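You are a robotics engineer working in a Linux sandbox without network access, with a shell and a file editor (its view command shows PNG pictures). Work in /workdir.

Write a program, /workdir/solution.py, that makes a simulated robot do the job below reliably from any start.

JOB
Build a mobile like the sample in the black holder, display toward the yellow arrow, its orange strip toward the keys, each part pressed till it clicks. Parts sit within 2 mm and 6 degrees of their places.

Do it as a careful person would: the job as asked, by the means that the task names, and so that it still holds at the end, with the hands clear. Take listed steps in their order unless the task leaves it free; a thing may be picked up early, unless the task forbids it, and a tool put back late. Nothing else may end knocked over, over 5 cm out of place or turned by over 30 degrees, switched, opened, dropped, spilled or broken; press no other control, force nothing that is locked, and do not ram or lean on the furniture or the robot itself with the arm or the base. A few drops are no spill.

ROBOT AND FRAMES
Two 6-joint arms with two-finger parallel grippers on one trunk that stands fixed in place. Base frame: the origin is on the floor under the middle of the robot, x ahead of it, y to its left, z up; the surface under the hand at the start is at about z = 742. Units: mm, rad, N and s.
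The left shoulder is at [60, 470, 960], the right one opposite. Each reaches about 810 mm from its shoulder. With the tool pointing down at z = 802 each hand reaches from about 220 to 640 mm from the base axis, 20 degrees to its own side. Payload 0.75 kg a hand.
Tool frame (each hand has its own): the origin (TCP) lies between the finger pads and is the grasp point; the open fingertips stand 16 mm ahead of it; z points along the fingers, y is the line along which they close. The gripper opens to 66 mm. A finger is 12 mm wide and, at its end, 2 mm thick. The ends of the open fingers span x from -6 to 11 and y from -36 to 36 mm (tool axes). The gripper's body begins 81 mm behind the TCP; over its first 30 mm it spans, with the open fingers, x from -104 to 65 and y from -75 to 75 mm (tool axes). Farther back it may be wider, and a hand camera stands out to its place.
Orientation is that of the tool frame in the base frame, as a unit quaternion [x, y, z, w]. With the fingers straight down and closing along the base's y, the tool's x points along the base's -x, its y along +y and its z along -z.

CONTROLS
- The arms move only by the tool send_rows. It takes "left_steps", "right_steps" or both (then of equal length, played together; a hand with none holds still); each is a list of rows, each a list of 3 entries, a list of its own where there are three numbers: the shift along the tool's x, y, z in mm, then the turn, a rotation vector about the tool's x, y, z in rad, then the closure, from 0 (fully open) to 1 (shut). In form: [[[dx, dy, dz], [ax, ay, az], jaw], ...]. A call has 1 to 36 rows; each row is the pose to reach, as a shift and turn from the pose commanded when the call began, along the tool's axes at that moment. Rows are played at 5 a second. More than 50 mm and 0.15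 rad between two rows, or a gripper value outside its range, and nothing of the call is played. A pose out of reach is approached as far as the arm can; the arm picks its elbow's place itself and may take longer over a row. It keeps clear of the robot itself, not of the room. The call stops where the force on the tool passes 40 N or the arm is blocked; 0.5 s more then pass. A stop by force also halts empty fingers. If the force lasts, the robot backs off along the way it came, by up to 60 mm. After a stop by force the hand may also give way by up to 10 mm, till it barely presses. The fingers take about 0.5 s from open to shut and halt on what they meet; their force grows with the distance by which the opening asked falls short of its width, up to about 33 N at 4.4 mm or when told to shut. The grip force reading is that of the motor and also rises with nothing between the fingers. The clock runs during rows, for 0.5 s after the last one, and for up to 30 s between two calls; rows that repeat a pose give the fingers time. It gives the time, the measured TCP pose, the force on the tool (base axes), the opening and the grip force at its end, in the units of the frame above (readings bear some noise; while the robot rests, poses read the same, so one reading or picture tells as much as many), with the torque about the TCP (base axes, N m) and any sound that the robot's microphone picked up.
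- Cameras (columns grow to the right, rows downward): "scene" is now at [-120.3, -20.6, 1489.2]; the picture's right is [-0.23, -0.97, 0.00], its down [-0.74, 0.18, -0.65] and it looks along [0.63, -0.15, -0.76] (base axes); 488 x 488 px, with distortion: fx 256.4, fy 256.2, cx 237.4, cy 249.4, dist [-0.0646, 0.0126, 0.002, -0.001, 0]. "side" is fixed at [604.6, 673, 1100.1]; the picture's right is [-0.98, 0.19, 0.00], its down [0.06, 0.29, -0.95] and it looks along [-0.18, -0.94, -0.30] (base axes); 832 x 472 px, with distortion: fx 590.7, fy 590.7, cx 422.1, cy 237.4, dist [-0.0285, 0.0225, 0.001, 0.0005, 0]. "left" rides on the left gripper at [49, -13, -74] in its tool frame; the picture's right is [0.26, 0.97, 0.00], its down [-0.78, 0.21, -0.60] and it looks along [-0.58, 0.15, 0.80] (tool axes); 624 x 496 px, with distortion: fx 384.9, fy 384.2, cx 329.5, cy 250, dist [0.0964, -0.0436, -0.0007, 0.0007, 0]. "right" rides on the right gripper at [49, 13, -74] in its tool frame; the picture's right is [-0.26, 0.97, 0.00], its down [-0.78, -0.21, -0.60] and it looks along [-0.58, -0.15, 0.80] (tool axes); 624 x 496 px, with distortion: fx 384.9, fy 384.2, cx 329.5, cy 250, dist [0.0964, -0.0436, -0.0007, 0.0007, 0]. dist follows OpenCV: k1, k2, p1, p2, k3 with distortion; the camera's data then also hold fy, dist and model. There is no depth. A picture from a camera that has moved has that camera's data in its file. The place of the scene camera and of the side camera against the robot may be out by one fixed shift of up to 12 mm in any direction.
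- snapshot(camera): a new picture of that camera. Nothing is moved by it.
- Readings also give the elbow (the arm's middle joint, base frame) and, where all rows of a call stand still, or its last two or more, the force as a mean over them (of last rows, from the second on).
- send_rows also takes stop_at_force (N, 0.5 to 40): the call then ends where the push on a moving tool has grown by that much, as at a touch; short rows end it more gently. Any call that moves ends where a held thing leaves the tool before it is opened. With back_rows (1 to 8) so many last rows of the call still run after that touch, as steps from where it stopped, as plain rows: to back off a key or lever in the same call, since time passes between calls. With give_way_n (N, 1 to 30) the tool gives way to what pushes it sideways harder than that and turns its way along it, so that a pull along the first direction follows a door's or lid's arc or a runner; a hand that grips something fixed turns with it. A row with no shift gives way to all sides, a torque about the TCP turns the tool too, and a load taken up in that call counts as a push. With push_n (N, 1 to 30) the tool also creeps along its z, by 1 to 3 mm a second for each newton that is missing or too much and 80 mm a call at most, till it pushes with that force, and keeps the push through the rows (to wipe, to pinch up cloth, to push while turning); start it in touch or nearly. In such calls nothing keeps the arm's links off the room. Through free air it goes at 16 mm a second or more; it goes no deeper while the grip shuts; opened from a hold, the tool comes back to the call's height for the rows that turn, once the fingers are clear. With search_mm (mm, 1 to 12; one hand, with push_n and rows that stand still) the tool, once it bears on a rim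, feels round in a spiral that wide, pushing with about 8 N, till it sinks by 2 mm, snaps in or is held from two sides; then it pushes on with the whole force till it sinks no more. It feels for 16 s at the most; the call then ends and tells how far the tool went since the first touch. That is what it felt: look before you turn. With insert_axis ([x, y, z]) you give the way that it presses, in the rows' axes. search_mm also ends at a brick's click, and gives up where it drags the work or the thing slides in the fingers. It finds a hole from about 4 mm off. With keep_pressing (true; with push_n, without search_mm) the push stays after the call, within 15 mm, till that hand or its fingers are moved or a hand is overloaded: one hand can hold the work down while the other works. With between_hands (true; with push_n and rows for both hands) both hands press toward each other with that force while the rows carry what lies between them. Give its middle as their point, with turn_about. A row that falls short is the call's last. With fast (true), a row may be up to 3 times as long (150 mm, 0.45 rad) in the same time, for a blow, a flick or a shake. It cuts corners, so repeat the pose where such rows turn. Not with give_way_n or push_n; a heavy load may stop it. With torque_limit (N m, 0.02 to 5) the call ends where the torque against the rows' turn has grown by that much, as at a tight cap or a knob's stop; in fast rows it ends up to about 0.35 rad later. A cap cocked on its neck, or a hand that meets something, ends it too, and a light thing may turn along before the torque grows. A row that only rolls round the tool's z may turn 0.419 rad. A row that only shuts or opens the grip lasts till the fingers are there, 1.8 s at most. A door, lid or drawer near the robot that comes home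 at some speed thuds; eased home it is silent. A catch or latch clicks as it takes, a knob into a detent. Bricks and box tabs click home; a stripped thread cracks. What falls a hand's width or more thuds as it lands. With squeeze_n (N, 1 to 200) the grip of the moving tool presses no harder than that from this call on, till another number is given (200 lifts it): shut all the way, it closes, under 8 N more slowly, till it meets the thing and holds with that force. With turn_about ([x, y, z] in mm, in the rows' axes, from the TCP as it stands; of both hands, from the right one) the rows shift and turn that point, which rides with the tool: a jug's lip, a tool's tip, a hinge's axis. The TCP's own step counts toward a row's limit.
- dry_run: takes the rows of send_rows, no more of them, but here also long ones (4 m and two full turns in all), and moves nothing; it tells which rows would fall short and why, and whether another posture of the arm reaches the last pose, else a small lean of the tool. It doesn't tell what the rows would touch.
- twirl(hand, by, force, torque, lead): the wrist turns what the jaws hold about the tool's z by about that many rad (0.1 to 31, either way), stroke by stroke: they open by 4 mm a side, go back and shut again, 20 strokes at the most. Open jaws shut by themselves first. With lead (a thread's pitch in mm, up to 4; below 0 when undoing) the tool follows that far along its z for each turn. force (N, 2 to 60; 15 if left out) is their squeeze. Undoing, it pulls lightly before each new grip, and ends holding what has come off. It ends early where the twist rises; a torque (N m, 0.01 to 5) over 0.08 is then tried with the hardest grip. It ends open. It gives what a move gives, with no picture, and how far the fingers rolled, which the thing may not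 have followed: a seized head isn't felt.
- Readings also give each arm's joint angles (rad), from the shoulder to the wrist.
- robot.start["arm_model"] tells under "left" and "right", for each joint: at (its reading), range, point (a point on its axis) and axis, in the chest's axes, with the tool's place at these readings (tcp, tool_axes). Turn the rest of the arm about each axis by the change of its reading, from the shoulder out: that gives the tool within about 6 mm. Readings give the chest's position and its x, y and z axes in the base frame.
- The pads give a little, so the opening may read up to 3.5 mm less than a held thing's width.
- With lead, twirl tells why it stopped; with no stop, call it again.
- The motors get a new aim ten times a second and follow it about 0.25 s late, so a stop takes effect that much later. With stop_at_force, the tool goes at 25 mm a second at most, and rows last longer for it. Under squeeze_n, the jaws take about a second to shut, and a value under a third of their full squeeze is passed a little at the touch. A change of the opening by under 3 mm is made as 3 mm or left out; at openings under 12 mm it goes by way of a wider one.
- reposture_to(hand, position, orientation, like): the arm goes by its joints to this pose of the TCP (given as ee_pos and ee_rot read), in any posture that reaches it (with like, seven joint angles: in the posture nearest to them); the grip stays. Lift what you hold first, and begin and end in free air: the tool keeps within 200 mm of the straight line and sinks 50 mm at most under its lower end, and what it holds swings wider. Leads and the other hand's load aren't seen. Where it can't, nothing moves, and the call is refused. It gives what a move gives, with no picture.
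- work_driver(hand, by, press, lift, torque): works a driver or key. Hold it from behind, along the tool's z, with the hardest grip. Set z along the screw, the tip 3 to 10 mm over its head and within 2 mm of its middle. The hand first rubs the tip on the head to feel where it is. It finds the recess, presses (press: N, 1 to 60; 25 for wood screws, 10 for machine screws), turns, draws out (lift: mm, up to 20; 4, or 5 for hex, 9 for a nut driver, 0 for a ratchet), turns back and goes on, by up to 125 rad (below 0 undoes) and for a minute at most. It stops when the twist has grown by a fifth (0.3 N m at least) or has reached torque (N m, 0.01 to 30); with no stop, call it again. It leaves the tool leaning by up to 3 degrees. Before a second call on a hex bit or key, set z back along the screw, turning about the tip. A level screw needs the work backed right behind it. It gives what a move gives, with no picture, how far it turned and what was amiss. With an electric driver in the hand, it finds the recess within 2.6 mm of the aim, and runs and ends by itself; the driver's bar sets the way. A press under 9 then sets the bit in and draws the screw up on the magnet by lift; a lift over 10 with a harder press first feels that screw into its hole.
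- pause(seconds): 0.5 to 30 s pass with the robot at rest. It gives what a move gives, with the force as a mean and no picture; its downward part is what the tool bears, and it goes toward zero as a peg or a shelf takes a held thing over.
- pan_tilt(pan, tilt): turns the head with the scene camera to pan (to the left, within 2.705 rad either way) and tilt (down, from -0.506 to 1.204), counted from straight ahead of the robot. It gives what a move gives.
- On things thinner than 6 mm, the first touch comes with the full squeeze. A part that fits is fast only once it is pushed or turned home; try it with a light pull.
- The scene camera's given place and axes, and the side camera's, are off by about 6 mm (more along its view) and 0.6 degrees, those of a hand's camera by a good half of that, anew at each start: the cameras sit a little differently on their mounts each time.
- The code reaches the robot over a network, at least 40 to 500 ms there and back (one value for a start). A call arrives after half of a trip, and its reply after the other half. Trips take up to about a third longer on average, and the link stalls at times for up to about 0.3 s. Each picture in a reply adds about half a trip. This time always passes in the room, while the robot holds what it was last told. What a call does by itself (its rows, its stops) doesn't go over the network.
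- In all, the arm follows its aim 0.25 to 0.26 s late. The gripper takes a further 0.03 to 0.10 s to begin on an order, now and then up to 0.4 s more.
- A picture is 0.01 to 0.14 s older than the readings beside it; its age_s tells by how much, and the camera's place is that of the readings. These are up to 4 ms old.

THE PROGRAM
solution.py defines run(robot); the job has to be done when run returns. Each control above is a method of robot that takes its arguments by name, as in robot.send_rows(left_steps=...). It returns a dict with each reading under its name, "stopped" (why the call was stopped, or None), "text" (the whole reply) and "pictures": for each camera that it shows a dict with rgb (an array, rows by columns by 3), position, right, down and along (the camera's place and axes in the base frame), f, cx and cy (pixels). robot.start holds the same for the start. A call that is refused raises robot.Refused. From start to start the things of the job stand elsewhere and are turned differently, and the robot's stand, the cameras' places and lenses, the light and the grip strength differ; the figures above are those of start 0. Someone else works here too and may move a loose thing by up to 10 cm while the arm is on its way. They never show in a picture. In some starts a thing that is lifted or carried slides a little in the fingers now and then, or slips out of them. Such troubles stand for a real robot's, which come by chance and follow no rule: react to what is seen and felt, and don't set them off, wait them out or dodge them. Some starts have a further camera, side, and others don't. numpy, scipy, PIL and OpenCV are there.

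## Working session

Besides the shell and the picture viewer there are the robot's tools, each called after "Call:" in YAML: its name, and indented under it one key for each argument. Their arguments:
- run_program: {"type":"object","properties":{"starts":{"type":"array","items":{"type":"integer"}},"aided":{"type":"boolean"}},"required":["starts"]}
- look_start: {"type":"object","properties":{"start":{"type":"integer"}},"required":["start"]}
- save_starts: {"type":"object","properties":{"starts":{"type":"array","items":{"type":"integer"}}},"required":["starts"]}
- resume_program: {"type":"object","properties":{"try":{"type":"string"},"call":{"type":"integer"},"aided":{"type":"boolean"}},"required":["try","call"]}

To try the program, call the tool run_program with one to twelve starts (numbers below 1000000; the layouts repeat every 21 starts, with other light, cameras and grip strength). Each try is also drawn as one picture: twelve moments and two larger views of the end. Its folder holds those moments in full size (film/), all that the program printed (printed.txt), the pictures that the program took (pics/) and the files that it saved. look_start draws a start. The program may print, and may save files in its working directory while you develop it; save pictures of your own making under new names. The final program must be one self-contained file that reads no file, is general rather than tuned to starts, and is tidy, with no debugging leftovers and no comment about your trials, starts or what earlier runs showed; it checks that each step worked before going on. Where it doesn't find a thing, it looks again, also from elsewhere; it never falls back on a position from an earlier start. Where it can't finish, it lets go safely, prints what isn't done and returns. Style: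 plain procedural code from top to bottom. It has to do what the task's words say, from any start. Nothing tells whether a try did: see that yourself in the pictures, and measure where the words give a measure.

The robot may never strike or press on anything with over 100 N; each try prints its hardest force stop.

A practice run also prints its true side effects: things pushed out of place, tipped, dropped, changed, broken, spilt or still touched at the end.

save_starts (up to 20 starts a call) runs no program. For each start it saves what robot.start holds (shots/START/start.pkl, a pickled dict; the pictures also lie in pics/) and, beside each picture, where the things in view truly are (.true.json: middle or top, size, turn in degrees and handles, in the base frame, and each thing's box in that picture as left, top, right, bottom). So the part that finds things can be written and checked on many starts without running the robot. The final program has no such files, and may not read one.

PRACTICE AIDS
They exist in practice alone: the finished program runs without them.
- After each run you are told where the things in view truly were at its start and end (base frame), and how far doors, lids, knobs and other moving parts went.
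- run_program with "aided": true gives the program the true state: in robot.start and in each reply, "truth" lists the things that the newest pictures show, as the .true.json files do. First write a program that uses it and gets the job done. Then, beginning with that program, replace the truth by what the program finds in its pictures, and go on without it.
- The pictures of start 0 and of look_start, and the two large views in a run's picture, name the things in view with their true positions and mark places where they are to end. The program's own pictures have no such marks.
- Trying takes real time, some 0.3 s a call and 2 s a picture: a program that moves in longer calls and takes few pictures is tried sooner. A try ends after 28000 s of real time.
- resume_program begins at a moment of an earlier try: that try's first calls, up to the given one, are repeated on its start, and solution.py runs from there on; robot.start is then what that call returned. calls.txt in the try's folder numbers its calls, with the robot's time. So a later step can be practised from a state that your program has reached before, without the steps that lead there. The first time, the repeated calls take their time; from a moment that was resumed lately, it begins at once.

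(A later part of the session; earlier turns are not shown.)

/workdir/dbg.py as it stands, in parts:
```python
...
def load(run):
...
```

View /workdir/tmp/a.png

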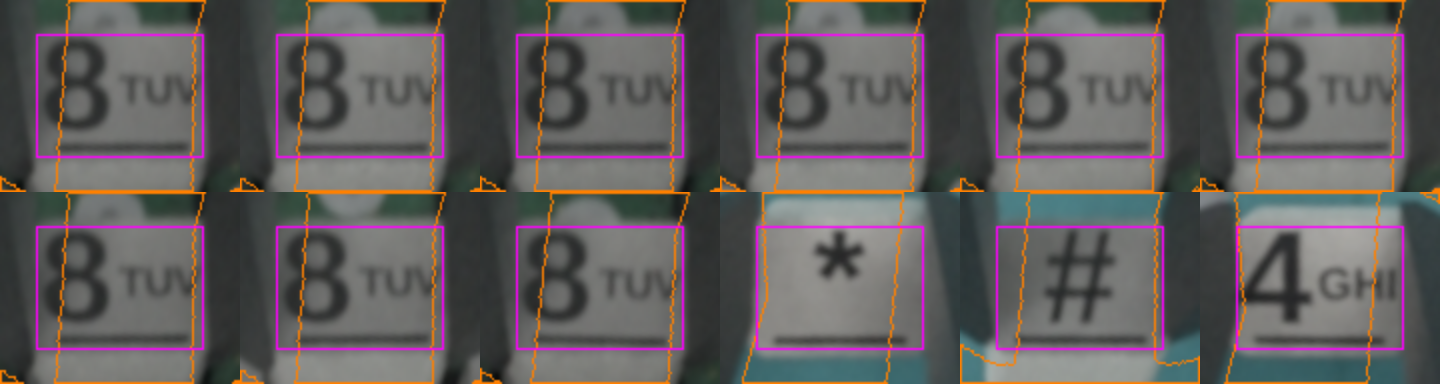

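```bash
cd /workdir
python - <<'E'
import pickle
d=pickle.load(open('/workdir/runs/010_start0/fit.pkl','rb')); print(type(d), d.keys() if isinstance(d,dict) else [type(x) for x in d])
E
grep -n "fit.pkl" t*.py | head -3
```

```text
<class 'tuple'> [<class 'types.SimpleNamespace'>, <class 'dict'>, <class 'list'>]
t10.py:17:    L,job0,P,T=load(run); job,place,rec=pickle.load(open(f'runs/{run}/fit.pkl','rb'))
t13.py:4:    L,job0,P,T=load(run); job,place,rec=pickle.load(open(f'runs/{run}/fit.pkl','rb'))
t14.py:9:    L,job0,P,T=load(run); job,place,rec=pickle.load(open(f'runs/{run}/fit.pkl','rb')); H=pose_of(place['holder'])
```

```bash
cd /workdir && ls && wc -l src/*.py && cat src/a_base.py src/b_models.py
```

```text
__pycache__
ba.py
bodyfit.py
build.py
calib0.py
dbg.py
dev.py
errfit.py
exp.py
harness.py
kin.py
pics
plot.py
refit.py
runs
shots
show.py
sol.py
solution.py
src
start0
t1.py
t10.py
t11.py
t12.py
t13.py
t14.py
t15.py
t16.py
t17.py
t18.py
t19.py
t2.py
t20.py
t21.py
t22.py
t23.py
t24.py
t25.py
t26.py
t27.py
t3.py
t4.py
t5.py
t6.py
t7.py
t8.py
t9.py
tmp
vis.py
  114 src/a_base.py
   94 src/b_models.py
  205 src/c_vision.py
   78 src/d_map.py
  221 src/e_motion.py
  224 src/f_survey.py
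   86 src/g_assemble.py
 1022 total
"""Build a mobile in its holder: body, display, keycaps and cover, each pressed till it clicks.

Poses are 4x4 matrices in mm. The arms' readings are off by fixed joint offsets, so every picture
of a part also goes into a running calibration of the arm that took it.
"""
import base64
import zlib
from types import SimpleNamespace as Record

import cv2
import numpy as np
from scipy import fft
from scipy.spatial.transform import Rotation

# ---------------------------------------------------------------- geometry

X, Y, Z = np.eye(3)


def frame(shift=(0, 0, 0), turn=(0, 0, 0)):
    """Pose (or stack of poses) from a shift and a rotation vector."""
    shift, turn = np.broadcast_arrays(np.array(shift, float), np.array(turn, float))
    pose = np.zeros(shift.shape[:-1] + (4, 4))
    pose[..., :3, :3] = Rotation.from_rotvec(turn.copy()).as_matrix()
    pose[..., :3, 3] = shift
    pose[..., 3, 3] = 1
    return pose


def step_of(pose):
    """The six numbers that frame() turns into this pose."""
    return np.concatenate([pose[..., :3, 3], Rotation.from_matrix(pose[..., :3, :3]).as_rotvec()], -1)


def step_between(start, end):
    return step_of(np.linalg.inv(start) @ end)


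def moved(pose, points):
    return np.asarray(points, float) @ pose[:3, :3].T + pose[:3, 3]


def yaw_of(pose):
    return np.arctan2(pose[1, 0], pose[0, 0])


def distance(one, other):
    return np.linalg.norm(one[:3, 3] - other[:3, 3])


# ---------------------------------------------------------------- the robot

SHOULDER = {"left": (60, 470, 960), "right": (60, -470, 960)}
UPPER_ARM, FOREARM, HAND = 305.85, 300.0, 199.75
JOINTS = ((Z, 0), (Y, 0), (Y, UPPER_ARM), (X, FOREARM), (Y, 0), (X, 0))
FLANGE = frame((HAND, 0, 0), Y * np.pi / 2)
OPEN = 66.0
TIP = np.array([3.3, 0, 16])
FINGER_HULLS = (
    [(-2.5, 0, 16), (9, 0, 16), (9, 1, 16), (-2.5, 1, 16), (-15, 0, -55), (-15, 25, -55), (23, 4, -40), (22, 23, -38)],
    [(29, 5, -47), (29, 27, -47), (33, 5, -56), (33, 27, -56), (25, 30, -68), (25, 5, -68), (-15, 2, -55),
     (-15, 30, -55)],
)


def forward(hand, joints):
    """Tool pose (or stack of poses) at these joint angles."""
    pose = frame(SHOULDER[hand])
    for index, (axis, length) in enumerate(JOINTS):
        pose = pose @ frame(X * length, joints[..., index, None] * axis)
    return pose @ FLANGE


def inverse(hand, pose):
    """Joint angles for a tool pose, elbow up; out of reach the elbow comes out straight."""
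    wrist = pose[:3, 3] - HAND * pose[:3, 2] - SHOULDER[hand]
    bend = np.arccos(np.clip((wrist @ wrist - UPPER_ARM ** 2 - FOREARM ** 2) / (2 * UPPER_ARM * FOREARM), -1, 1))
    waist = np.arctan2(wrist[1], wrist[0])
    lift = (-np.arctan2(wrist[2], np.hypot(wrist[0], wrist[1]))
            - np.arctan2(FOREARM * np.sin(bend), UPPER_ARM + FOREARM * np.cos(bend)))
    rest = (frame(turn=Z * waist) @ frame(turn=Y * (lift + bend))).T @ pose @ np.linalg.inv(FLANGE)
    return np.array([waist, lift, bend, np.arctan2(rest[1, 0], -rest[2, 0]),
                     np.arccos(np.clip(rest[0, 0], -1, 1)), np.arctan2(rest[0, 1], rest[0, 2])])


def read_pose(reading, hand):
    return frame(reading[hand + "_ee_pos"], Rotation.from_quat(reading[hand + "_ee_rot"]).as_rotvec())


def camera_pose(picture):
    axes = np.array([picture["right"], picture["down"], picture["along"]], float).T
    return frame(picture["position"], Rotation.from_matrix(axes).as_rotvec())


def new_arm(start, hand):
    """State of one arm. Its errors: six joint offsets, then the camera's shift and turn on its mount."""
    pose = read_pose(start, hand)
    return Record(hand=hand, errors=np.zeros(12), mount=np.linalg.inv(pose) @ camera_pose(start["pictures"][hand]),
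                  command=pose, joints=inverse(hand, pose), width=start[hand + "_width"], jaw=0.0,
                  way=np.zeros(6), load=None)


def true_mount(arm):
    return arm.mount @ frame(arm.errors[6:9], arm.errors[9:])


def true_tool(arm, joints):
    return forward(arm.hand, joints + arm.errors[:6])


def true_camera(view):
    return true_tool(view.arm, view.joints) @ true_mount(view.arm)


# ---------------------------------------------------------------- the things

MAT_Z = 742.0
MAT, PLATE, BOARD, METAL, BLACK = (50, 125, 135), (55, 60, 68), (60, 115, 75), (200, 205, 210), (30, 32, 36)
ORANGE, YELLOW, RED, SCREEN, SHADE = (225, 115, 40), (235, 210, 35), (190, 90, 100), (140, 165, 150), (50, 80, 85)
BOARD_Z = 7.4
CAP_SIZE = np.array([15.0, 11.4, 6.6])
KEYPAD = ("call", None, "end", "1", "2", "3", "4", "5", "6", "7", "8", "9", "*", "0", "#")
KEY_PLACES = {key: (16.6 * (index % 3 - 1), -13.0 * (index // 3), 8.0) for index, key in enumerate(KEYPAD) if key}

# The keys' legends in the keypad's order: ink in four shades, 42 by 31 dots at three to the mm, bottom row first.
LEGEND_INK = """
eNrtXIF26yoMQ8r///NrwBhDSRFb1273Neds7W01CGALyyY3pZ0LPA6e1+23veMRfhMVefv68UVvs17ExZU+17uv2+rwXAhbjNvL+Ule8Pzqi1TW/fYx
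j/Mj3N6aKQDdwuNE3b5j/snvUnmH87uw7ix/QiZr4UD97Pwk3CWbVWWDPP85Rx5HsNTzFpDWbZ63NSDZIc/vkH3ghsjfzds8x5EdyN7jEmlDLn7F8gq7
99vEj4vkc1bX6WO5r/GOQl7MToHiLGwXIn9qrJiwuj7T/kOLmdcOhdpgjnY6PTuii3uc81H2abSPI93YotG9nsaBiNCemMxiMhJGmlfIvCc70l8zkpW/
K2JA0pFuhsbHpe0ZktUKT1qqczDtPd6nt10RvEAezp9womQjRfOsgkRDZtpvDflaHPAGGNaouWaKjlVXuWx52aU/jrHtR4sL6W6Rvs2KryN8rddxaHgG
ksXGj2LtxDpmf9RcH8EcTB/k/wcJiygFpDG3hDQWpnKLg4c/NmNt7JCRxlKvDxUtUHzAYCtWnG1dr2dFvStecfrddchI7iEpUTb7yV3Zme6MXaslTHLN
Fm5phLLo7qwpckxK9uMP8gKGSvaCK58orRQ0OHM1OhIFeQpwPtpcLE5GhvW9j9A8BNu8zrvGV+cV8ua24i40IqBgS1B6hy/lchNm3c6XY4cWJvR6c23Q
GKKyN8aKd6Ej9FgRv0ZAq534zoYkLubKQCiSYmDFlX02Ulw4J4L8WnkcurQhjUJgL0iz6XNlWOkwIydbuPsmaaK+MU+/H/uAiqeWHdpSiGNC2z4w3sJR
7rNbOnbTXmi2pRImnlxZx/Oppc1Oddp9EnHizMLu7Yx7/KkZsWIhSWZFuKEuLbnKHZkV+W+wYgKepaB/Raw49fzvmecLkJC2LbNTMVD1+AEa0pNdhSML
jfDwEpz3XoK+2zsLsAqyZRjbiKypAZnYObEzWA7tak2lMqlBe6R9lRVORdb+RyTS0Ls32pCWS29IMsjMXruWADTVFB5iFhCSyg0ZXMU4qNlShmpWV5df
FbmSJUNGWv+/UTn3/QLhd/5BKbz8UVbcixXXG5IaKyY5VsRXYkVBc2FXyFUkCuNZzXW2TRsSJVSsJDJL53ubRjEuZR+Iv4y0pXBkPiFxFyfnNtlizCDI
bTqDMKYpfGJqx2w1nxItXiHZTCvBixndgKEEN/J2mbilxX8CScljZZvfQPah2utp8T44xEWs2MZkWVr2UXbHijE3hfTqQHFTQi9ZMY5dyddxnWOB9btO
G7olg2t9VHXmgj+78zRTJO4aqsi2kpZXBAaka+1cEM86+7C8IuY8X03PjkCkgGyzZKq8HpPI6A7pM28Hf0ryM9fQUzln4eFvJ+SM4WCpR7CNqMp8KGQj
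WN2ewt7OZYJrBmuzsDT5KhIgRZRS3UhW0AlvziuWfE5IKpacN7qb+jOxot7FZh3jbcgfKX7Ou5/N3BSJ6cT13fvZIMB3xnmjhfkyO2aqQ2yefVmmkKEf
rhwrgv6HxYQrN48lFHYZyNqQH7G9yNc+jck2orYWMD+TSRf9c0jciAHgs6qWw/WGvKLIYMvzin9WQR9bCnqtJpTKXVOElHPpSi1SR2LMgJZUGdllIzmL
Ki2xaNL04HXvhNdcsq0P3wdqpCcAEarAMWKpMx+RREw0jmI3IGGl6GnOH1m6s4a3rrctjg9JjmC/XUmKcTUp7UVSZURi0NCSWm1Zb8llzOVE6kaJ8YnV
Fry12uJPogQZE/75N/OK+oaprJAsoCEbiPn5+pwivDixjgPdY5+bvQqC0kJAE6WmPdGprlZzsBQkag7Orakd5Bzr2pVFMQtEXJU70pN7fuaknfjJnBmM
LijoQ6npx/k+5F2GW0h9N5Rr0BIng1IOUFLQus3/FQH9nlPcn8P2n+vrm51gPeXhEwgJ42K36llmUUxToojmVNIxlUonco5v1awVrcn1Xp8PBxy4SJvc
j150cOr5htfyI+4OK9ZAEdg7r8hfdjJnM8lIqvapZpYp64oQNq4FOlShpoUPw2E3HYlnBURfQvKtvT8NGUJRqKt5rE1JSTF2on8dDA5pjO/afPfM6a8L
G+0haA4PuPC+KL+poK+elXnpE3+inG6pMSG26P5iFa6M/9/ARffj87erG5WQ48PH15tBOAxJKXu0OE5e83GlTrCqim4MaXPuuUwjTJ59vkZSQMLPZ9gr
lKju8YTaw6NCmxs3GmYST577bQ8Rug8P9S9a7V78+g82piuN
"""
LEGENDS = dict(zip(KEY_PLACES, np.frombuffer(zlib.decompress(base64.b64decode(LEGEND_INK)), np.uint8)
                   .reshape(-1, 31, 42).astype(np.float32)))


def rounded(x, y, width, length, radius=0.0):
    """Corners of a rounded rectangle, anticlockwise."""
    return [(x + side * (width / 2 - radius) + radius * np.cos(angle),
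             y + end * (length / 2 - radius) + radius * np.sin(angle))
            for quarter, (side, end) in enumerate(((1, 1), (-1, 1), (-1, -1), (1, -1)))
            for angle in np.linspace(quarter, quarter + 1, 9) * np.pi / 2]


def outline(corners, z, inside, outside, spacing=2.0, wall=0.0):
    """Samples along a closed outline, a row each: point, tangent, colour step inward, wall.

    wall is the height of a side below the outline that has the inside's colour.
    """
    corners = np.array(list(corners) + [corners[0]], float)
    way = np.r_[0, np.cumsum(np.linalg.norm(np.diff(corners, axis=0), axis=1))]
    count = int(way[-1] / spacing)
    stops = (np.arange(count) + 0.5) * way[-1] / count
    here, ahead = (np.c_[np.interp(stops + lead, way, corners[:, 0]), np.interp(stops + lead, way, corners[:, 1]),
                         np.full(count, z)] for lead in (0, 0.01))
    colour = np.subtract(inside, outside)
    return np.c_[here, (ahead - here) * 100, np.tile(np.r_[colour / np.linalg.norm(colour), wall], (count, 1))]


EDGES = {
    "holder": np.vstack([outline(rounded(0, 0, 91, 171, 6), 8, PLATE, MAT, 3.5, wall=8),
                         outline([(-11, 72.8), (11, 72.8), (0, 84)], 8.3, YELLOW, PLATE, 1)]),
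    "body": np.vstack([outline(rounded(0, 16.5, 24, 4.4, 0.8), BOARD_Z + 0.3, ORANGE, BOARD),
                       outline(rounded(0, 61, 16, 5.3, 1), BOARD_Z, YELLOW, BOARD, 1.5),
                       outline(rounded(0, 0, 6.6, 4.7, 1.5), 14, BLACK, METAL)]
                      + [outline(rounded(x, y, 6.3, 6.3, 3.15), BOARD_Z, METAL, BOARD)
                         for x, y, _ in KEY_PLACES.values()]),
    "display": np.vstack([outline(rounded(0, 2.25, 41.5, 31.5, 1.2), 4, SCREEN, BLACK, 1.5),
                          outline(rounded(0, -17.2, 24.7, 4.5, 0.8), 4, ORANGE, BLACK, 1)]),
    "cover": np.vstack([outline(rounded(0, 0, 58, 132, 6), 5, RED, SHADE, 3),
                        outline(rounded(0, -26.1, 51.3, 66.7), 5, SHADE, RED, 3),
                        outline(rounded(0, 35.95, 40.8, 31), 5, SHADE, RED)]),
}
SIZES = {"holder": (91, 171, 8), "body": (58, 132, BOARD_Z), "display": (46, 40, 4), "cover": (58, 132, 5),
         "cap": CAP_SIZE}
REST_HEIGHT = {"display": 11.0}
SEATS = {"body": (0, 0, 14), "display": (0, 34, BOARD_Z), **KEY_PLACES, "cover": (0, 0, BOARD_Z)}


def finger_edges(arm):
    """The open fingers' outline in the tool's frame, as the hand's camera sees it."""
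    rows = []
    for side in (-1, 1):
        beside_camera = side * arm.mount[1, 3] > 0
        corners = np.array([(16.0, 9, -13.7), (8.6, 0, 16.3), (-2.3, 0, 16.8), (-4.9, 0, -13.2)] if beside_camera
                           else [(15.9, 9, -14.3), (8.7, 0, 15.7), (-1.6, 0, 15.6), (-7.8, 0, -14.4)])
        corners = ((corners + Y * arm.width / 2) * (1, side, 1))[::side]
        for start, end in zip(corners, corners[1:]):
            rest = np.r_[(end - start) / np.linalg.norm(end - start), -0.3, -0.68, -0.68, 0]
            rows += [np.r_[start + share * (end - start), rest] for share in np.linspace(0.1, 0.9, 16)]
    return np.array(rows)
```

```bash
cd /workdir && cat src/c_vision.py src/d_map.py
```

```text
# ---------------------------------------------------------------- pictures

def new_view(arm, picture):
    """A hand camera's picture with the arm's joint angles and a mask of what the fingers leave free."""
    view = Record(arm=arm, rgb=cv2.GaussianBlur(picture["rgb"].astype(np.float32), (0, 0), 0.6),
                  joints=inverse(arm.hand, camera_pose(picture) @ np.linalg.inv(arm.mount)),
                  focus=np.array([picture["f"], picture.get("fy", picture["f"])]),
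                  centre=np.array([picture["cx"], picture["cy"]]), lens=picture.get("dist", np.zeros(5)))
    view.free = np.zeros(view.rgb.shape[:2], np.uint8)
    view.free[5:-5, 5:-5] = 1
    for side in (-1, 1):
        for hull in FINGER_HULLS:
            corners = (np.array(hull) + Y * arm.width / 2) * (1, side, 1)
            pixels = project(view, moved(np.linalg.inv(true_mount(arm)), corners))
            cv2.fillConvexPoly(view.free, cv2.convexHull(pixels.astype(np.int32)), 0)
    view.free = cv2.erode(view.free, np.ones((5, 5), np.uint8))
    return view


def project(view, points):
    """Pixels of points given in the camera's frame."""
    flat = points[..., :2] / np.maximum(points[..., 2:], 1)
    x, y = flat[..., 0], flat[..., 1]
    k1, k2, p1, p2, k3 = view.lens
    r2 = np.minimum(x * x + y * y, 1.5)
    radial = 1 + r2 * (k1 + r2 * (k2 + r2 * k3))
    bent = np.stack([x * (radial + 2 * p1 * y + 2 * p2 * x) + p2 * r2,
                     y * (radial + 2 * p2 * x + 2 * p1 * y) + p1 * r2], -1)
    return bent * view.focus + view.centre


def sample(image, pixels):
    return cv2.remap(image, pixels.astype(np.float32), None, cv2.INTER_LINEAR)


def in_sight(view, points):
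    """Which points, given in the camera's frame, fall on a free part of the picture."""
    ahead = points[:, 2] > 0.6 * np.linalg.norm(points, axis=1)
    return ahead & (sample(view.free, project(view, points)[None])[0] > 0)


def plane_grid(size, scale):
    x, y = np.meshgrid(*[(np.arange(count) - (count - 1) / 2) / scale for count in size])
    return np.dstack([x, y, 0 * x])


def flat_picture(view, plane, size, scale):
    """The plane as seen from above, x along the columns and y along the rows, and its mask."""
    pixels = project(view, moved(np.linalg.inv(true_camera(view)) @ plane, plane_grid(size, scale)))
    return sample(view.rgb, pixels), sample(view.free, pixels) > 0


def pixel_slopes(view, pose, points, normals):
    """Pixels of the points, and how they move along the normals with the six steps of the pose."""
    pixels = project(view, moved(pose, points))
    nudges = np.array([1e-2] * 3 + [1e-4] * 3)
    slopes = [((project(view, moved(pose @ frame(nudge[:3], nudge[3:]), points)) - pixels) * normals).sum(1)
              for nudge in np.diag(nudges)]
    return pixels, np.array(slopes).T / nudges


def find_steps(view, pixels, along, colours, span):
    """Where the colour step lies across each edge sample, within span pixels, and whether it is clear."""
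    inward = along[:, ::-1] * (1, -1)
    offsets = np.arange(-span - 1, span + 2)
    lines = pixels[:, None] + offsets[:, None] * inward[:, None]
    profile = sum(sample(view.rgb, lines + aside * along[:, None]) for aside in (-1, 0, 1)) / 3
    rise = np.gradient((profile * colours[:, None]).sum(2), axis=1)
    crests = rise * (rise >= np.roll(rise, 1, 1)) * (rise >= np.roll(rise, -1, 1))
    best = 1 + np.argmax((crests * np.exp(-0.5 * (offsets / span) ** 2))[:, 1:-1], axis=1)
    before, peak, after = (rise[np.arange(len(best)), best + side] for side in (-1, 0, 1))
    clear = crests[np.arange(len(best)), best] > 4
    shift = offsets[best] + 0.5 * (after - before) / np.maximum(2 * peak - before - after, 1e-3)
    return pixels + (shift * clear)[:, None] * inward, inward, clear


def fit_edges(view, edges, guess, play, reaches=(4, 2, 1, 1), masked=True):
    """Fit a model to the picture's edges, starting from a pose in the camera's frame.

    play is how far each of the pose's six steps may differ from the guess. Bright areas look a little
    too wide, which is fitted along. The result holds the pose, the share of the visible edges that
    agree, the share of all that do, and the evidence as linear equations.
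    """
    pose, bloom = guess, 0.0
    for reach in reaches:
        used = in_sight(view, moved(pose, edges[:, :3])) if masked else np.ones(len(edges), bool)
        if used.sum() < 20:
            return None
        points, tangents, colours, walls = np.split(edges[used], (3, 6, 9), axis=1)
        facing = ((np.linalg.inv(pose)[:3, 3] - points) * np.cross(tangents, Z)).sum(1) > 0
        points = points - walls * facing[:, None] * Z
        pixels = project(view, moved(pose, points))
        along = project(view, moved(pose, points + 0.1 * tangents)) - pixels
        span = max(3, int(reach * view.focus[0] / np.linalg.norm(pose[:3, 3])))
        target, inward, clear = find_steps(view, pixels, along / np.linalg.norm(along, axis=1)[:, None], colours, span)
        brighter = np.sign(colours.sum(1))
        for tolerance in np.geomspace(span / 2, span / 5, 4):
            pixels, slopes = pixel_slopes(view, pose, points, inward)
            miss = ((target - pixels) * inward).sum(1) - bloom * brighter
            weight = clear / np.hypot(1, (miss / tolerance) ** 2)
            evidence = np.vstack([np.c_[brighter, slopes, miss] * weight[:, None], np.r_[2, np.zeros(6), -2 * bloom]])
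            expected = np.c_[np.zeros(6), np.eye(6), step_between(pose, guess)] / np.array(play)[:, None]
            system = np.vstack([evidence, expected])
            step = np.linalg.lstsq(system[:, :7], system[:, 7], rcond=None)[0]
            fitted, pose, bloom = pose, pose @ frame(step[1:4], step[4:]), bloom + step[0]
    agree = clear & (abs(miss) < 1.0)
    return Record(pose=fitted, evidence=np.linalg.qr(evidence, mode="r")[1:7, 1:], share=agree.mean(),
                  seen=agree.sum() / len(edges), miss=miss, used=used, agree=agree, clear=clear, bloom=bloom)


def search_edges(view, edges, centre, size, scale=0.4):
    """Likeliest pose of a model that lies level somewhere in a square about the centre."""
    count = cv2.getOptimalDFTSize(int(size * scale))
    rgb, free = flat_picture(view, frame(centre + Z * np.median(edges[:, 2])), (3 * count, 3 * count), 3 * scale)
    free = cv2.erode(cv2.resize(free.astype(np.float32), (count, count), interpolation=cv2.INTER_AREA), None) > 0.9
    rgb = cv2.GaussianBlur(cv2.resize(rgb, (count, count), interpolation=cv2.INTER_AREA), (0, 0), 0.6).transpose(2, 0, 1)
    slope = np.gradient(rgb, axis=2) + 1j * np.gradient(rgb, axis=1)
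    spectrum = fft.fft2((slope * free / (np.linalg.norm(slope, axis=0) + 8)).astype(np.complex64))
    best_score, best_pose = -1, None
    for yaw in np.radians(np.arange(0, 360, 6)):
        places = (edges[:, 0] + 1j * edges[:, 1]) * np.exp(1j * yaw) * scale
        inward = (edges[:, 3] + 1j * edges[:, 4]) * np.exp(1j * yaw) * 1j
        pattern = np.zeros((3, count, count), np.complex64)
        np.add.at(pattern, (slice(None), np.round(places.imag).astype(int), np.round(places.real).astype(int)),
                  inward * edges[:, 6:9].T)
        scores = fft.ifft2((spectrum * fft.fft2(pattern).conj()).sum(0)).real
        row, column = np.unravel_index(scores.argmax(), scores.shape)
        if scores[row, column] > best_score:
            best_score = scores[row, column]
            best_pose = frame(centre + np.r_[(np.array([column, row]) - (count - 1) / 2) / scale, 0], Z * yaw)
    return best_pose


def cap_spots(view, mat_z, scale=1.0, count=600):
    """Places on the mat where something the size of a keycap stands out from it."""
    camera = true_camera(view)
    plane = frame(np.r_[camera[:2, 3] + 150 * camera[:2, 2], mat_z + 5])
    rgb, free = flat_picture(view, plane, (count, count), scale)
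    ground = cv2.medianBlur(rgb.astype(np.uint8), 45).astype(np.float32) + 1
    change = np.log((rgb + 8) / (ground + 8))
    marked = (change[..., 0] > 0.3) | (change[..., 1] - change[..., 2] > 0.18)
    marked = cv2.morphologyEx((marked & free).astype(np.uint8), cv2.MORPH_CLOSE, np.ones((4, 4)))
    marked = cv2.morphologyEx(marked, cv2.MORPH_OPEN, np.ones((5, 5)))
    free = cv2.erode(free.astype(np.uint8), np.ones((19, 19)))
    spots = []
    _, _, boxes, middles = cv2.connectedComponentsWithStats(marked)
    for (_, _, width, height, area), middle in zip(boxes[1:], middles[1:]):
        column, row = middle.astype(int)
        spot = moved(plane, np.r_[(middle - (count - 1) / 2) / scale, -5])
        slant = np.linalg.norm(spot[:2] - camera[:2, 3]) / (camera[2, 3] - mat_z)
        if 45 < area < 330 and max(width, height) < 27 and free[row, column] and slant < 1.0:
            spots.append(spot)
    return spots


def unit_pattern(patches):
    """Patches as rows without mean and of length one, so that their products are correlations."""
    rows = patches.reshape(patches.shape[:-2] + (-1,))
    rows = rows - rows.mean(-1, keepdims=True)
    return rows / np.sqrt(np.einsum("...i,...i", rows, rows) + 1e-3)[..., None]


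def vertex(scores, best):
    """How far the true peak of a row of scores lies from its best entry."""
    if not 0 < best < len(scores) - 1:
        return 0.0
    before, peak, after = scores[best - 1:best + 2]
    return 0.5 * (after - before) / max(2 * peak - before - after, 1e-6)


def match_legends(view, guess, keys, turns, reach, stride=1):
    """For each key, how well its legend fits a cap about this pose, and the pose that fits best."""
    margin = round(3 * reach)
    top = np.linalg.inv(true_camera(view)) @ guess @ frame(Z * CAP_SIZE[2])
    grid = plane_grid((42 + 2 * margin, 31 + 2 * margin), 3)
    points = np.concatenate([moved(top @ turned, grid) for turned in frame(turn=np.outer(turns, Z))])
    greys = sample(view.rgb, project(view, points)).mean(2).reshape(len(turns), *grid.shape[:2])
    windows = np.lib.stride_tricks.sliding_window_view(greys, (31, 42), (1, 2))[:, ::stride, ::stride, ::stride, ::stride]
    softness = np.hypot(0.4 * stride, 2.2 * np.linalg.norm(top[:3, 3]) / view.focus[0])
    legends = np.array([cv2.GaussianBlur(LEGENDS[key], (0, 0), softness)[::stride, ::stride]
                        * (1 if key in ("call", "end") else -1) for key in keys])
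    found = []
    for key, scores in zip(keys, np.moveaxis(unit_pattern(windows) @ unit_pattern(legends).T, -1, 0)):
        turn, row, column = np.unravel_index(scores.argmax(), scores.shape)
        shift = np.array([column + vertex(scores[turn, row], column), row + vertex(scores[turn, :, column], row)])
        angle = np.interp(turn + vertex(scores.max(axis=(1, 2)), turn), range(len(turns)), turns)
        pose = guess @ frame(turn=Z * turns[turn]) @ frame(np.r_[(shift * stride - margin) / 3, 0],
                                                            Z * (angle - turns[turn]))
        found.append(Record(key=key, score=float(scores.max()), pose=pose))
    return sorted(found, key=lambda match: -match.score)


def fit_cap(view, guess, key, reach=1.3, turn=0.1):
    return match_legends(view, guess, [key], np.linspace(-turn, turn, 7), reach)[0]


def read_cap(view, spot):
    """The cap that lies face up at this spot, with its lead over the next likeliest key."""
    rough = match_legends(view, frame(spot), list(KEY_PLACES), np.radians(np.arange(0, 360, 8)), 4, 2)
    best, second = sorted((fit_cap(view, match.pose, match.key) for match in rough[:4]),
                          key=lambda match: -match.score)[:2]
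    best.lead = best.score - second.score
    return best


# ---------------------------------------------------------------- map and calibration

PIXEL_NOISE = {"holder": 1.8, "body": 0.4, "display": 0.7, "cover": 0.7, "cap": 0.4, "fingers": 0.8}
ERROR_SPREAD = np.array([0.06] * 6 + [5.0] * 3 + [0.008] * 3)


def new_place(job, pose, height_play=0.15):
    """A spot where a thing lies level: x, y, z and yaw, all refined by the calibration."""
    place = Record(index=len(job.places), numbers=np.r_[pose[:3, 3], yaw_of(pose)],
                   height=pose[2, 3] - job.mat_z, height_play=height_play)
    job.places.append(place)
    return place


def pose_of(place):
    return frame(place.numbers[:3], Z * place.numbers[3])


def new_sighting(view, fit, kind, place):
    """Six weighted equations for the pose in which a picture shows a place (or, with none, the fingers)."""
    ray = np.linalg.inv(fit.pose)[:3, 3]
    noise = np.diag([0.08 + 0.0006 * np.linalg.norm(ray)] * 3 + [0.005, 0.005, 0.002])
    noise = np.c_[noise, np.r_[0.004 * ray, 0, 0, 0]]
    equations = fit.evidence / PIXEL_NOISE[kind]
    spread = equations[:, :6] @ noise
    equations = np.linalg.solve(np.linalg.cholesky(np.eye(6) + spread @ spread.T), equations)
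    return Record(arm=view.arm, joints=view.joints, pose=fit.pose, equations=equations, place=place, misfit=0.0)


def misfits(arm, sightings, errors, numbers):
    tools = forward(arm.hand, np.array([one.joints for one in sightings]) + errors[:6])
    things = frame(numbers[:, :3], numbers[:, 3:] * Z)
    things = np.array([things[one.place.index] if one.place else tool for one, tool in zip(sightings, tools)])
    cameras = tools @ arm.mount @ frame(errors[6:9], errors[9:])
    steps = step_between(cameras @ np.array([one.pose for one in sightings]), things)
    equations = np.array([one.equations for one in sightings])
    return (equations[..., :6] @ steps[..., None])[..., 0] - equations[..., 6]


def calibrate(job, rounds=3):
    """Adjust the arms' errors, the mat's height and all places to all sightings so far."""
    arms = list(job.arms.values())
    first_place = 12 * len(arms) + 1
    total = first_place + 4 * len(job.places)
    for _ in range(rounds):
        numbers = np.array([place.numbers for place in job.places] + [np.zeros(4)])
        known = np.zeros((first_place + len(job.places), total + 1))
        spread = np.r_[np.tile(ERROR_SPREAD, len(arms)), 1.5]
        known[:first_place, :first_place] = np.diag(1 / spread)
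        known[:first_place, -1] = np.r_[np.concatenate([arm.errors for arm in arms]), job.mat_z - MAT_Z] / spread
        for place in job.places:
            known[first_place + place.index, [first_place - 1, first_place + 4 * place.index + 2, -1]] = (
                np.array([-1, 1, place.numbers[2] - job.mat_z - place.height]) / place.height_play)
        blocks = [known]
        for order, arm in enumerate(arms):
            sightings = [one for one in job.sightings if one.arm is arm]
            if not sightings:
                continue
            now = misfits(arm, sightings, arm.errors, numbers)
            slopes = np.stack([misfits(arm, sightings, arm.errors + nudge[:12], numbers + nudge[12:]) - now
                               for nudge in np.eye(16) * 1e-5], -1) / 1e-5
            for one, miss, slope in zip(sightings, now, slopes):
                one.misfit = np.linalg.norm(miss)
                block = np.zeros((6, total + 1))
                block[:, 12 * order:12 * order + 12], block[:, -1] = slope[:, :12], miss
                if one.place:
                    block[:, first_place + 4 * one.place.index + np.arange(4)] = slope[:, 12:]
                blocks.append(block / np.hypot(1, one.misfit / 4))
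        system = np.vstack(blocks)
        normal = system.T @ system
        step = -np.linalg.solve(normal[:-1, :-1] + 1e-6 * np.eye(total), normal[:-1, -1])
        for order, arm in enumerate(arms):
            arm.errors = arm.errors + step[12 * order:12 * order + 12]
        job.mat_z += step[first_place - 1]
        for place, change in zip(job.places, step[first_place:].reshape(-1, 4)):
            place.numbers = place.numbers + change
```

```bash
cd /workdir && cat src/e_motion.py
```

```text
# ---------------------------------------------------------------- room to move

JOINT_RANGE = np.array([(-2.5, 2.5), (-1.75, 0.9), (0.45, 2.6), (-1.5, 1.5), (0.3, 2.1), (-2.92, 2.92)])
GRIPPER_POINTS = np.array([(x, y, z) for x in np.linspace(-104, 65, 7) for y in np.linspace(-75, 75, 6)
                           for z in (-81, -111)]
                          + [(x, y, -62) for x in (40, 72) for y in (-35, 0, 35)]
                          + [(x, y, -200) for x in (-50, 50) for y in (-50, 50)])
FINGER_POINTS = np.array([(x, y, z) for z, low, high, thick in ((16, -2.5, 9.2, 2.5), (8, -4, 11, 6), (0, -5, 13, 9),
                                                                (-20, -9, 18, 16), (-50, -15, 33, 27))
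                          for x in (low, (low + high) / 2, high) for y in (0, thick)])


def box(pose, low, high):
    return np.linalg.inv(pose @ frame(np.add(low, high) / 2)), np.subtract(high, low) / 2


def part_box(part, pose):
    """The room a part takes, with the display's rest and the body's fixed key."""
    width, length, height = SIZES[part.kind]
    if part.kind == "display" and not part.seated:
        return [box(pose, (-23, -20, 0), (23, 20, height)), box(pose, (-40, -15, -11), (40, 15, 0))]
    boxes = [box(pose, (-width / 2, -length / 2, 0), (width / 2, length / 2, height))]
    return boxes + ([box(pose, (-7.5, -5.7, 0), (7.5, 5.7, 14))] if part.kind == "body" else [])


def furniture(job):
    """Boxes for the robot's deck and, once the holder is known, for what stands about it."""
    boxes = [box(np.eye(4), (-400, -700, 775), (187, 700, 840))]
    if job.holder.place:
        holder = pose_of(job.holder.place)
        slope = holder @ frame((0, 150, 0), X * np.radians(52))
        boxes += [box(slope, (-50, 0, -90), (50, 180, 16)), box(holder, (-900, 345, 0), (900, 900, 900)),
                  box(holder, (415, 200, 0), (900, 345, 170))]
    return boxes


def obstacles(job, without=None):
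    boxes = [one for part in [job.holder, *job.parts.values()] if part.place and part is not without
             for one in part_box(part, pose_of(part.place))]
    if job.holder.place:
        boxes += [box(pose_of(job.holder.place), (x, y, 0), (x + 22, y + 25, 22)) for x in (-34.5, 12.5)
                  for y in (-72, 47)]
    return boxes


def gap(points, boxes):
    """Least distance of the points from the boxes; below 0 inside one."""
    poses, halves = np.array([one[0] for one in boxes]), np.array([one[1] for one in boxes])
    beyond = abs(points @ poses[:, :3, :3].transpose(0, 2, 1) + poses[:, None, :3, 3]) - halves[:, None]
    return (np.linalg.norm(beyond.clip(0), axis=2) + beyond.max(2).clip(None, 0)).min()


def hand_points(tool, width):
    fingers = FINGER_POINTS + Y * width / 2
    return moved(tool, np.vstack([GRIPPER_POINTS, fingers, fingers * (1, -1, 1)]))


def load_points(part, pose):
    width, length, _ = SIZES[part.kind]
    return moved(pose, [(x * width, y * length, 0) for x in (-0.5, 0.5) for y in (-0.5, -0.25, 0, 0.25, 0.5)])


def tool_pose(point, heading, lean, held=TIP):
    """Tool pose that puts its point held at the given point, camera side toward the heading.

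    With lean above 0 the fingers point toward the heading, and the camera looks more from above.
    """
    return frame(point, Z * heading) @ frame(turn=Y * -lean) @ frame(turn=X * np.pi) @ frame(-np.asarray(held))


def joints_for(arm, tool):
    """The joint readings at which the tool truly has this pose."""
    return inverse(arm.hand, tool) - arm.errors[:6]


def within_range(joints):
    return ((joints > JOINT_RANGE[:, 0]) & (joints < JOINT_RANGE[:, 1])).all()


def tool_now(arm):
    return true_tool(arm, arm.joints)


def raised(pose, height):
    return frame(Z * height) @ pose


# ---------------------------------------------------------------- motion

FRICTION = np.array([3.5, 10, 10, 2.5, 1.5, 5.5]) / 1000


class Trouble(Exception):
    """A step did not work out; the text says which."""


def sag(joints):
    """How far the joints come to rest below their command under the arm's weight."""
    upper, fore = np.cos(joints[1]), np.cos(joints[1] + joints[2])
    return np.array([0, 16 + 23 * upper - 11 * fore, 23 * fore - 12, 0, 0, 0]) / 1000


def take_reading(job, reply):
    job.reply = reply
    for arm in job.arms.values():
        arm.joints, arm.width = inverse(arm.hand, read_pose(reply, arm.hand)), reply[arm.hand + "_width"]


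def anchor(job, arm):
    """Give the arm an absolute command, so that later rows count from a known pose."""
    arm.command = forward(arm.hand, arm.joints - sag(arm.joints))
    take_reading(job, job.robot.reposture_to(hand=arm.hand, position=arm.command[:3, 3].tolist(),
                                             orientation=Rotation.from_matrix(arm.command[:3, :3]).as_quat().tolist()))


def play(job, arm, waypoints, pace=40.0, rest=0, **options):
    """Command the joints through these waypoints, at most pace mm a row, and hold the last for rest rows."""
    poses, joints = [], inverse(arm.hand, arm.command)
    for waypoint in waypoints:
        for count in range(1, 200):
            leg = forward(arm.hand, np.linspace(joints, waypoint, count + 1))
            shifts, turns = np.linalg.norm(step_between(leg[:-1], leg[1:]).reshape(-1, 2, 3), axis=2).max(0)
            if shifts < pace and turns < 0.14:
                break
        poses.extend(leg[1:])
        joints = waypoint
    poses += poses[-1:] * rest
    for chunk in np.array_split(np.array(poses), (len(poses) + 19) // 20):
        rows = [[step[:3].tolist(), step[3:].tolist(), arm.jaw] for step in step_between(arm.command, chunk)]
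        take_reading(job, job.robot.send_rows(**{arm.hand + "_steps": rows}, **options))
        arm.command = chunk[-1]
        if job.reply["stopped"]:
            arm.command = read_pose(job.reply, arm.hand)
            raise Trouble(f"the {arm.hand} arm was stopped: {job.reply['stopped']}")


def drive(job, arm, waypoints, **options):
    """Go through these joint readings, allowing for sag and friction."""
    commands = []
    for before, joints in zip([arm.joints, *waypoints], waypoints):
        arm.way = np.clip((joints - before) / 0.002, -1, 1)
        commands.append(joints - sag(joints) + arm.way * FRICTION)
    play(job, arm, commands, **options)


def travel(job, arm, goal, **options):
    """Go to these joint readings, lifting the arm at the shoulder wherever it would pass too low."""
    tall, low = furniture(job)[:2], obstacles(job) or furniture(job)

    def room(joints):
        tool = true_tool(arm, joints)
        points = hand_points(tool, OPEN)
        if arm.load:
            points = np.vstack([points, load_points(arm.load.part, tool @ arm.load.pose)])
        return min(points[:, 2].min() - job.mat_z - 8, gap(points, tall) - 8, gap(points, low))

    span = abs(goal - arm.joints) / (0.06, 0.06, 0.1, 0.13, 0.13, 0.13)
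    path = np.linspace(arm.joints, goal, int(span.max()) + 2)
    wanted = np.interp(range(len(path)), [0, 0.9, len(path) - 1.9, len(path) - 1], [-99, 22, 22, -99])
    lifts = np.array([next((lift for lift in np.arange(0, 0.6, 0.015) if room(joints - lift * np.eye(6)[1]) > least), 0.6)
                      for joints, least in zip(path, wanted)])
    stops = np.arange(len(path))
    path[:, 1] -= (lifts - 0.05 * abs(stops - stops[:, None])).max(1)
    drive(job, arm, [*path, goal], **options)


def move_to(job, arm, tool, **options):
    """Go a short way straight to this true tool pose."""
    drive(job, arm, [joints_for(arm, tool)], **options)


def set_opening(job, arm, width, rows=3):
    arm.jaw = float(np.clip(1 - width / OPEN, 0, 1))
    play(job, arm, [inverse(arm.hand, arm.command)], rest=rows)


def point_slopes(arm, point):
    """How a point of the tool (3 rows) and the tool's yaw (1 row) change with each joint."""
    tools = true_tool(arm, arm.joints + np.vstack([np.zeros(6), 1e-5 * np.eye(6)])) @ frame(point)
    turns = Rotation.from_matrix(tools[1:, :3, :3] @ tools[0, :3, :3].T).as_rotvec()
    return np.vstack([(tools[1:, :3, 3] - tools[0, :3, 3]).T, turns[:, 2]]) / 1e-5


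def miss_of(arm, tool, point):
    now = tool_now(arm)
    return np.r_[moved(tool, point) - moved(now, point), yaw_of(tool @ np.linalg.inv(now))]


def lower(job, arm, tool, point, tolerance, tries=10):
    """Lower a point of the tool to where this pose has it: sideways (mm), height (mm) and yaw within the tolerance.

    Waist and elbow stick too much for small steps, so shoulder and wrist make them, and the shoulder never turns back.
    """
    fine = [1, 3, 4, 5]
    for _ in range(tries):
        miss = miss_of(arm, tool, point)
        job.robot.note("trim", (arm.hand, miss, arm.joints, inverse(arm.hand, arm.command), arm.way.copy()))
        miss[2] = min(miss[2], 0)
        if (np.array([np.hypot(*miss[:2]), -miss[2], abs(miss[3])]) < tolerance).all():
            return True
        step = np.zeros(6)
        step[fine] = np.linalg.solve(point_slopes(arm, point)[:, fine], miss * (0.8, 0.8, 0.7, 1))
        step[1] = max(step[1], 0)
        play(job, arm, [inverse(arm.hand, arm.command) + step], rest=1)
    return False


def park(job, arm):
    side = np.sign(SHOULDER[arm.hand][1])
    goal = joints_for(arm, tool_pose((330, 400 * side, 990), np.pi, 0))
    if abs(goal - arm.joints).max() > 0.1:
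        travel(job, arm, goal)


def take_arm(job, arm):
    """Clear the way for this arm."""
    for other in job.arms.values():
        if other is not arm:
            park(job, other)
```

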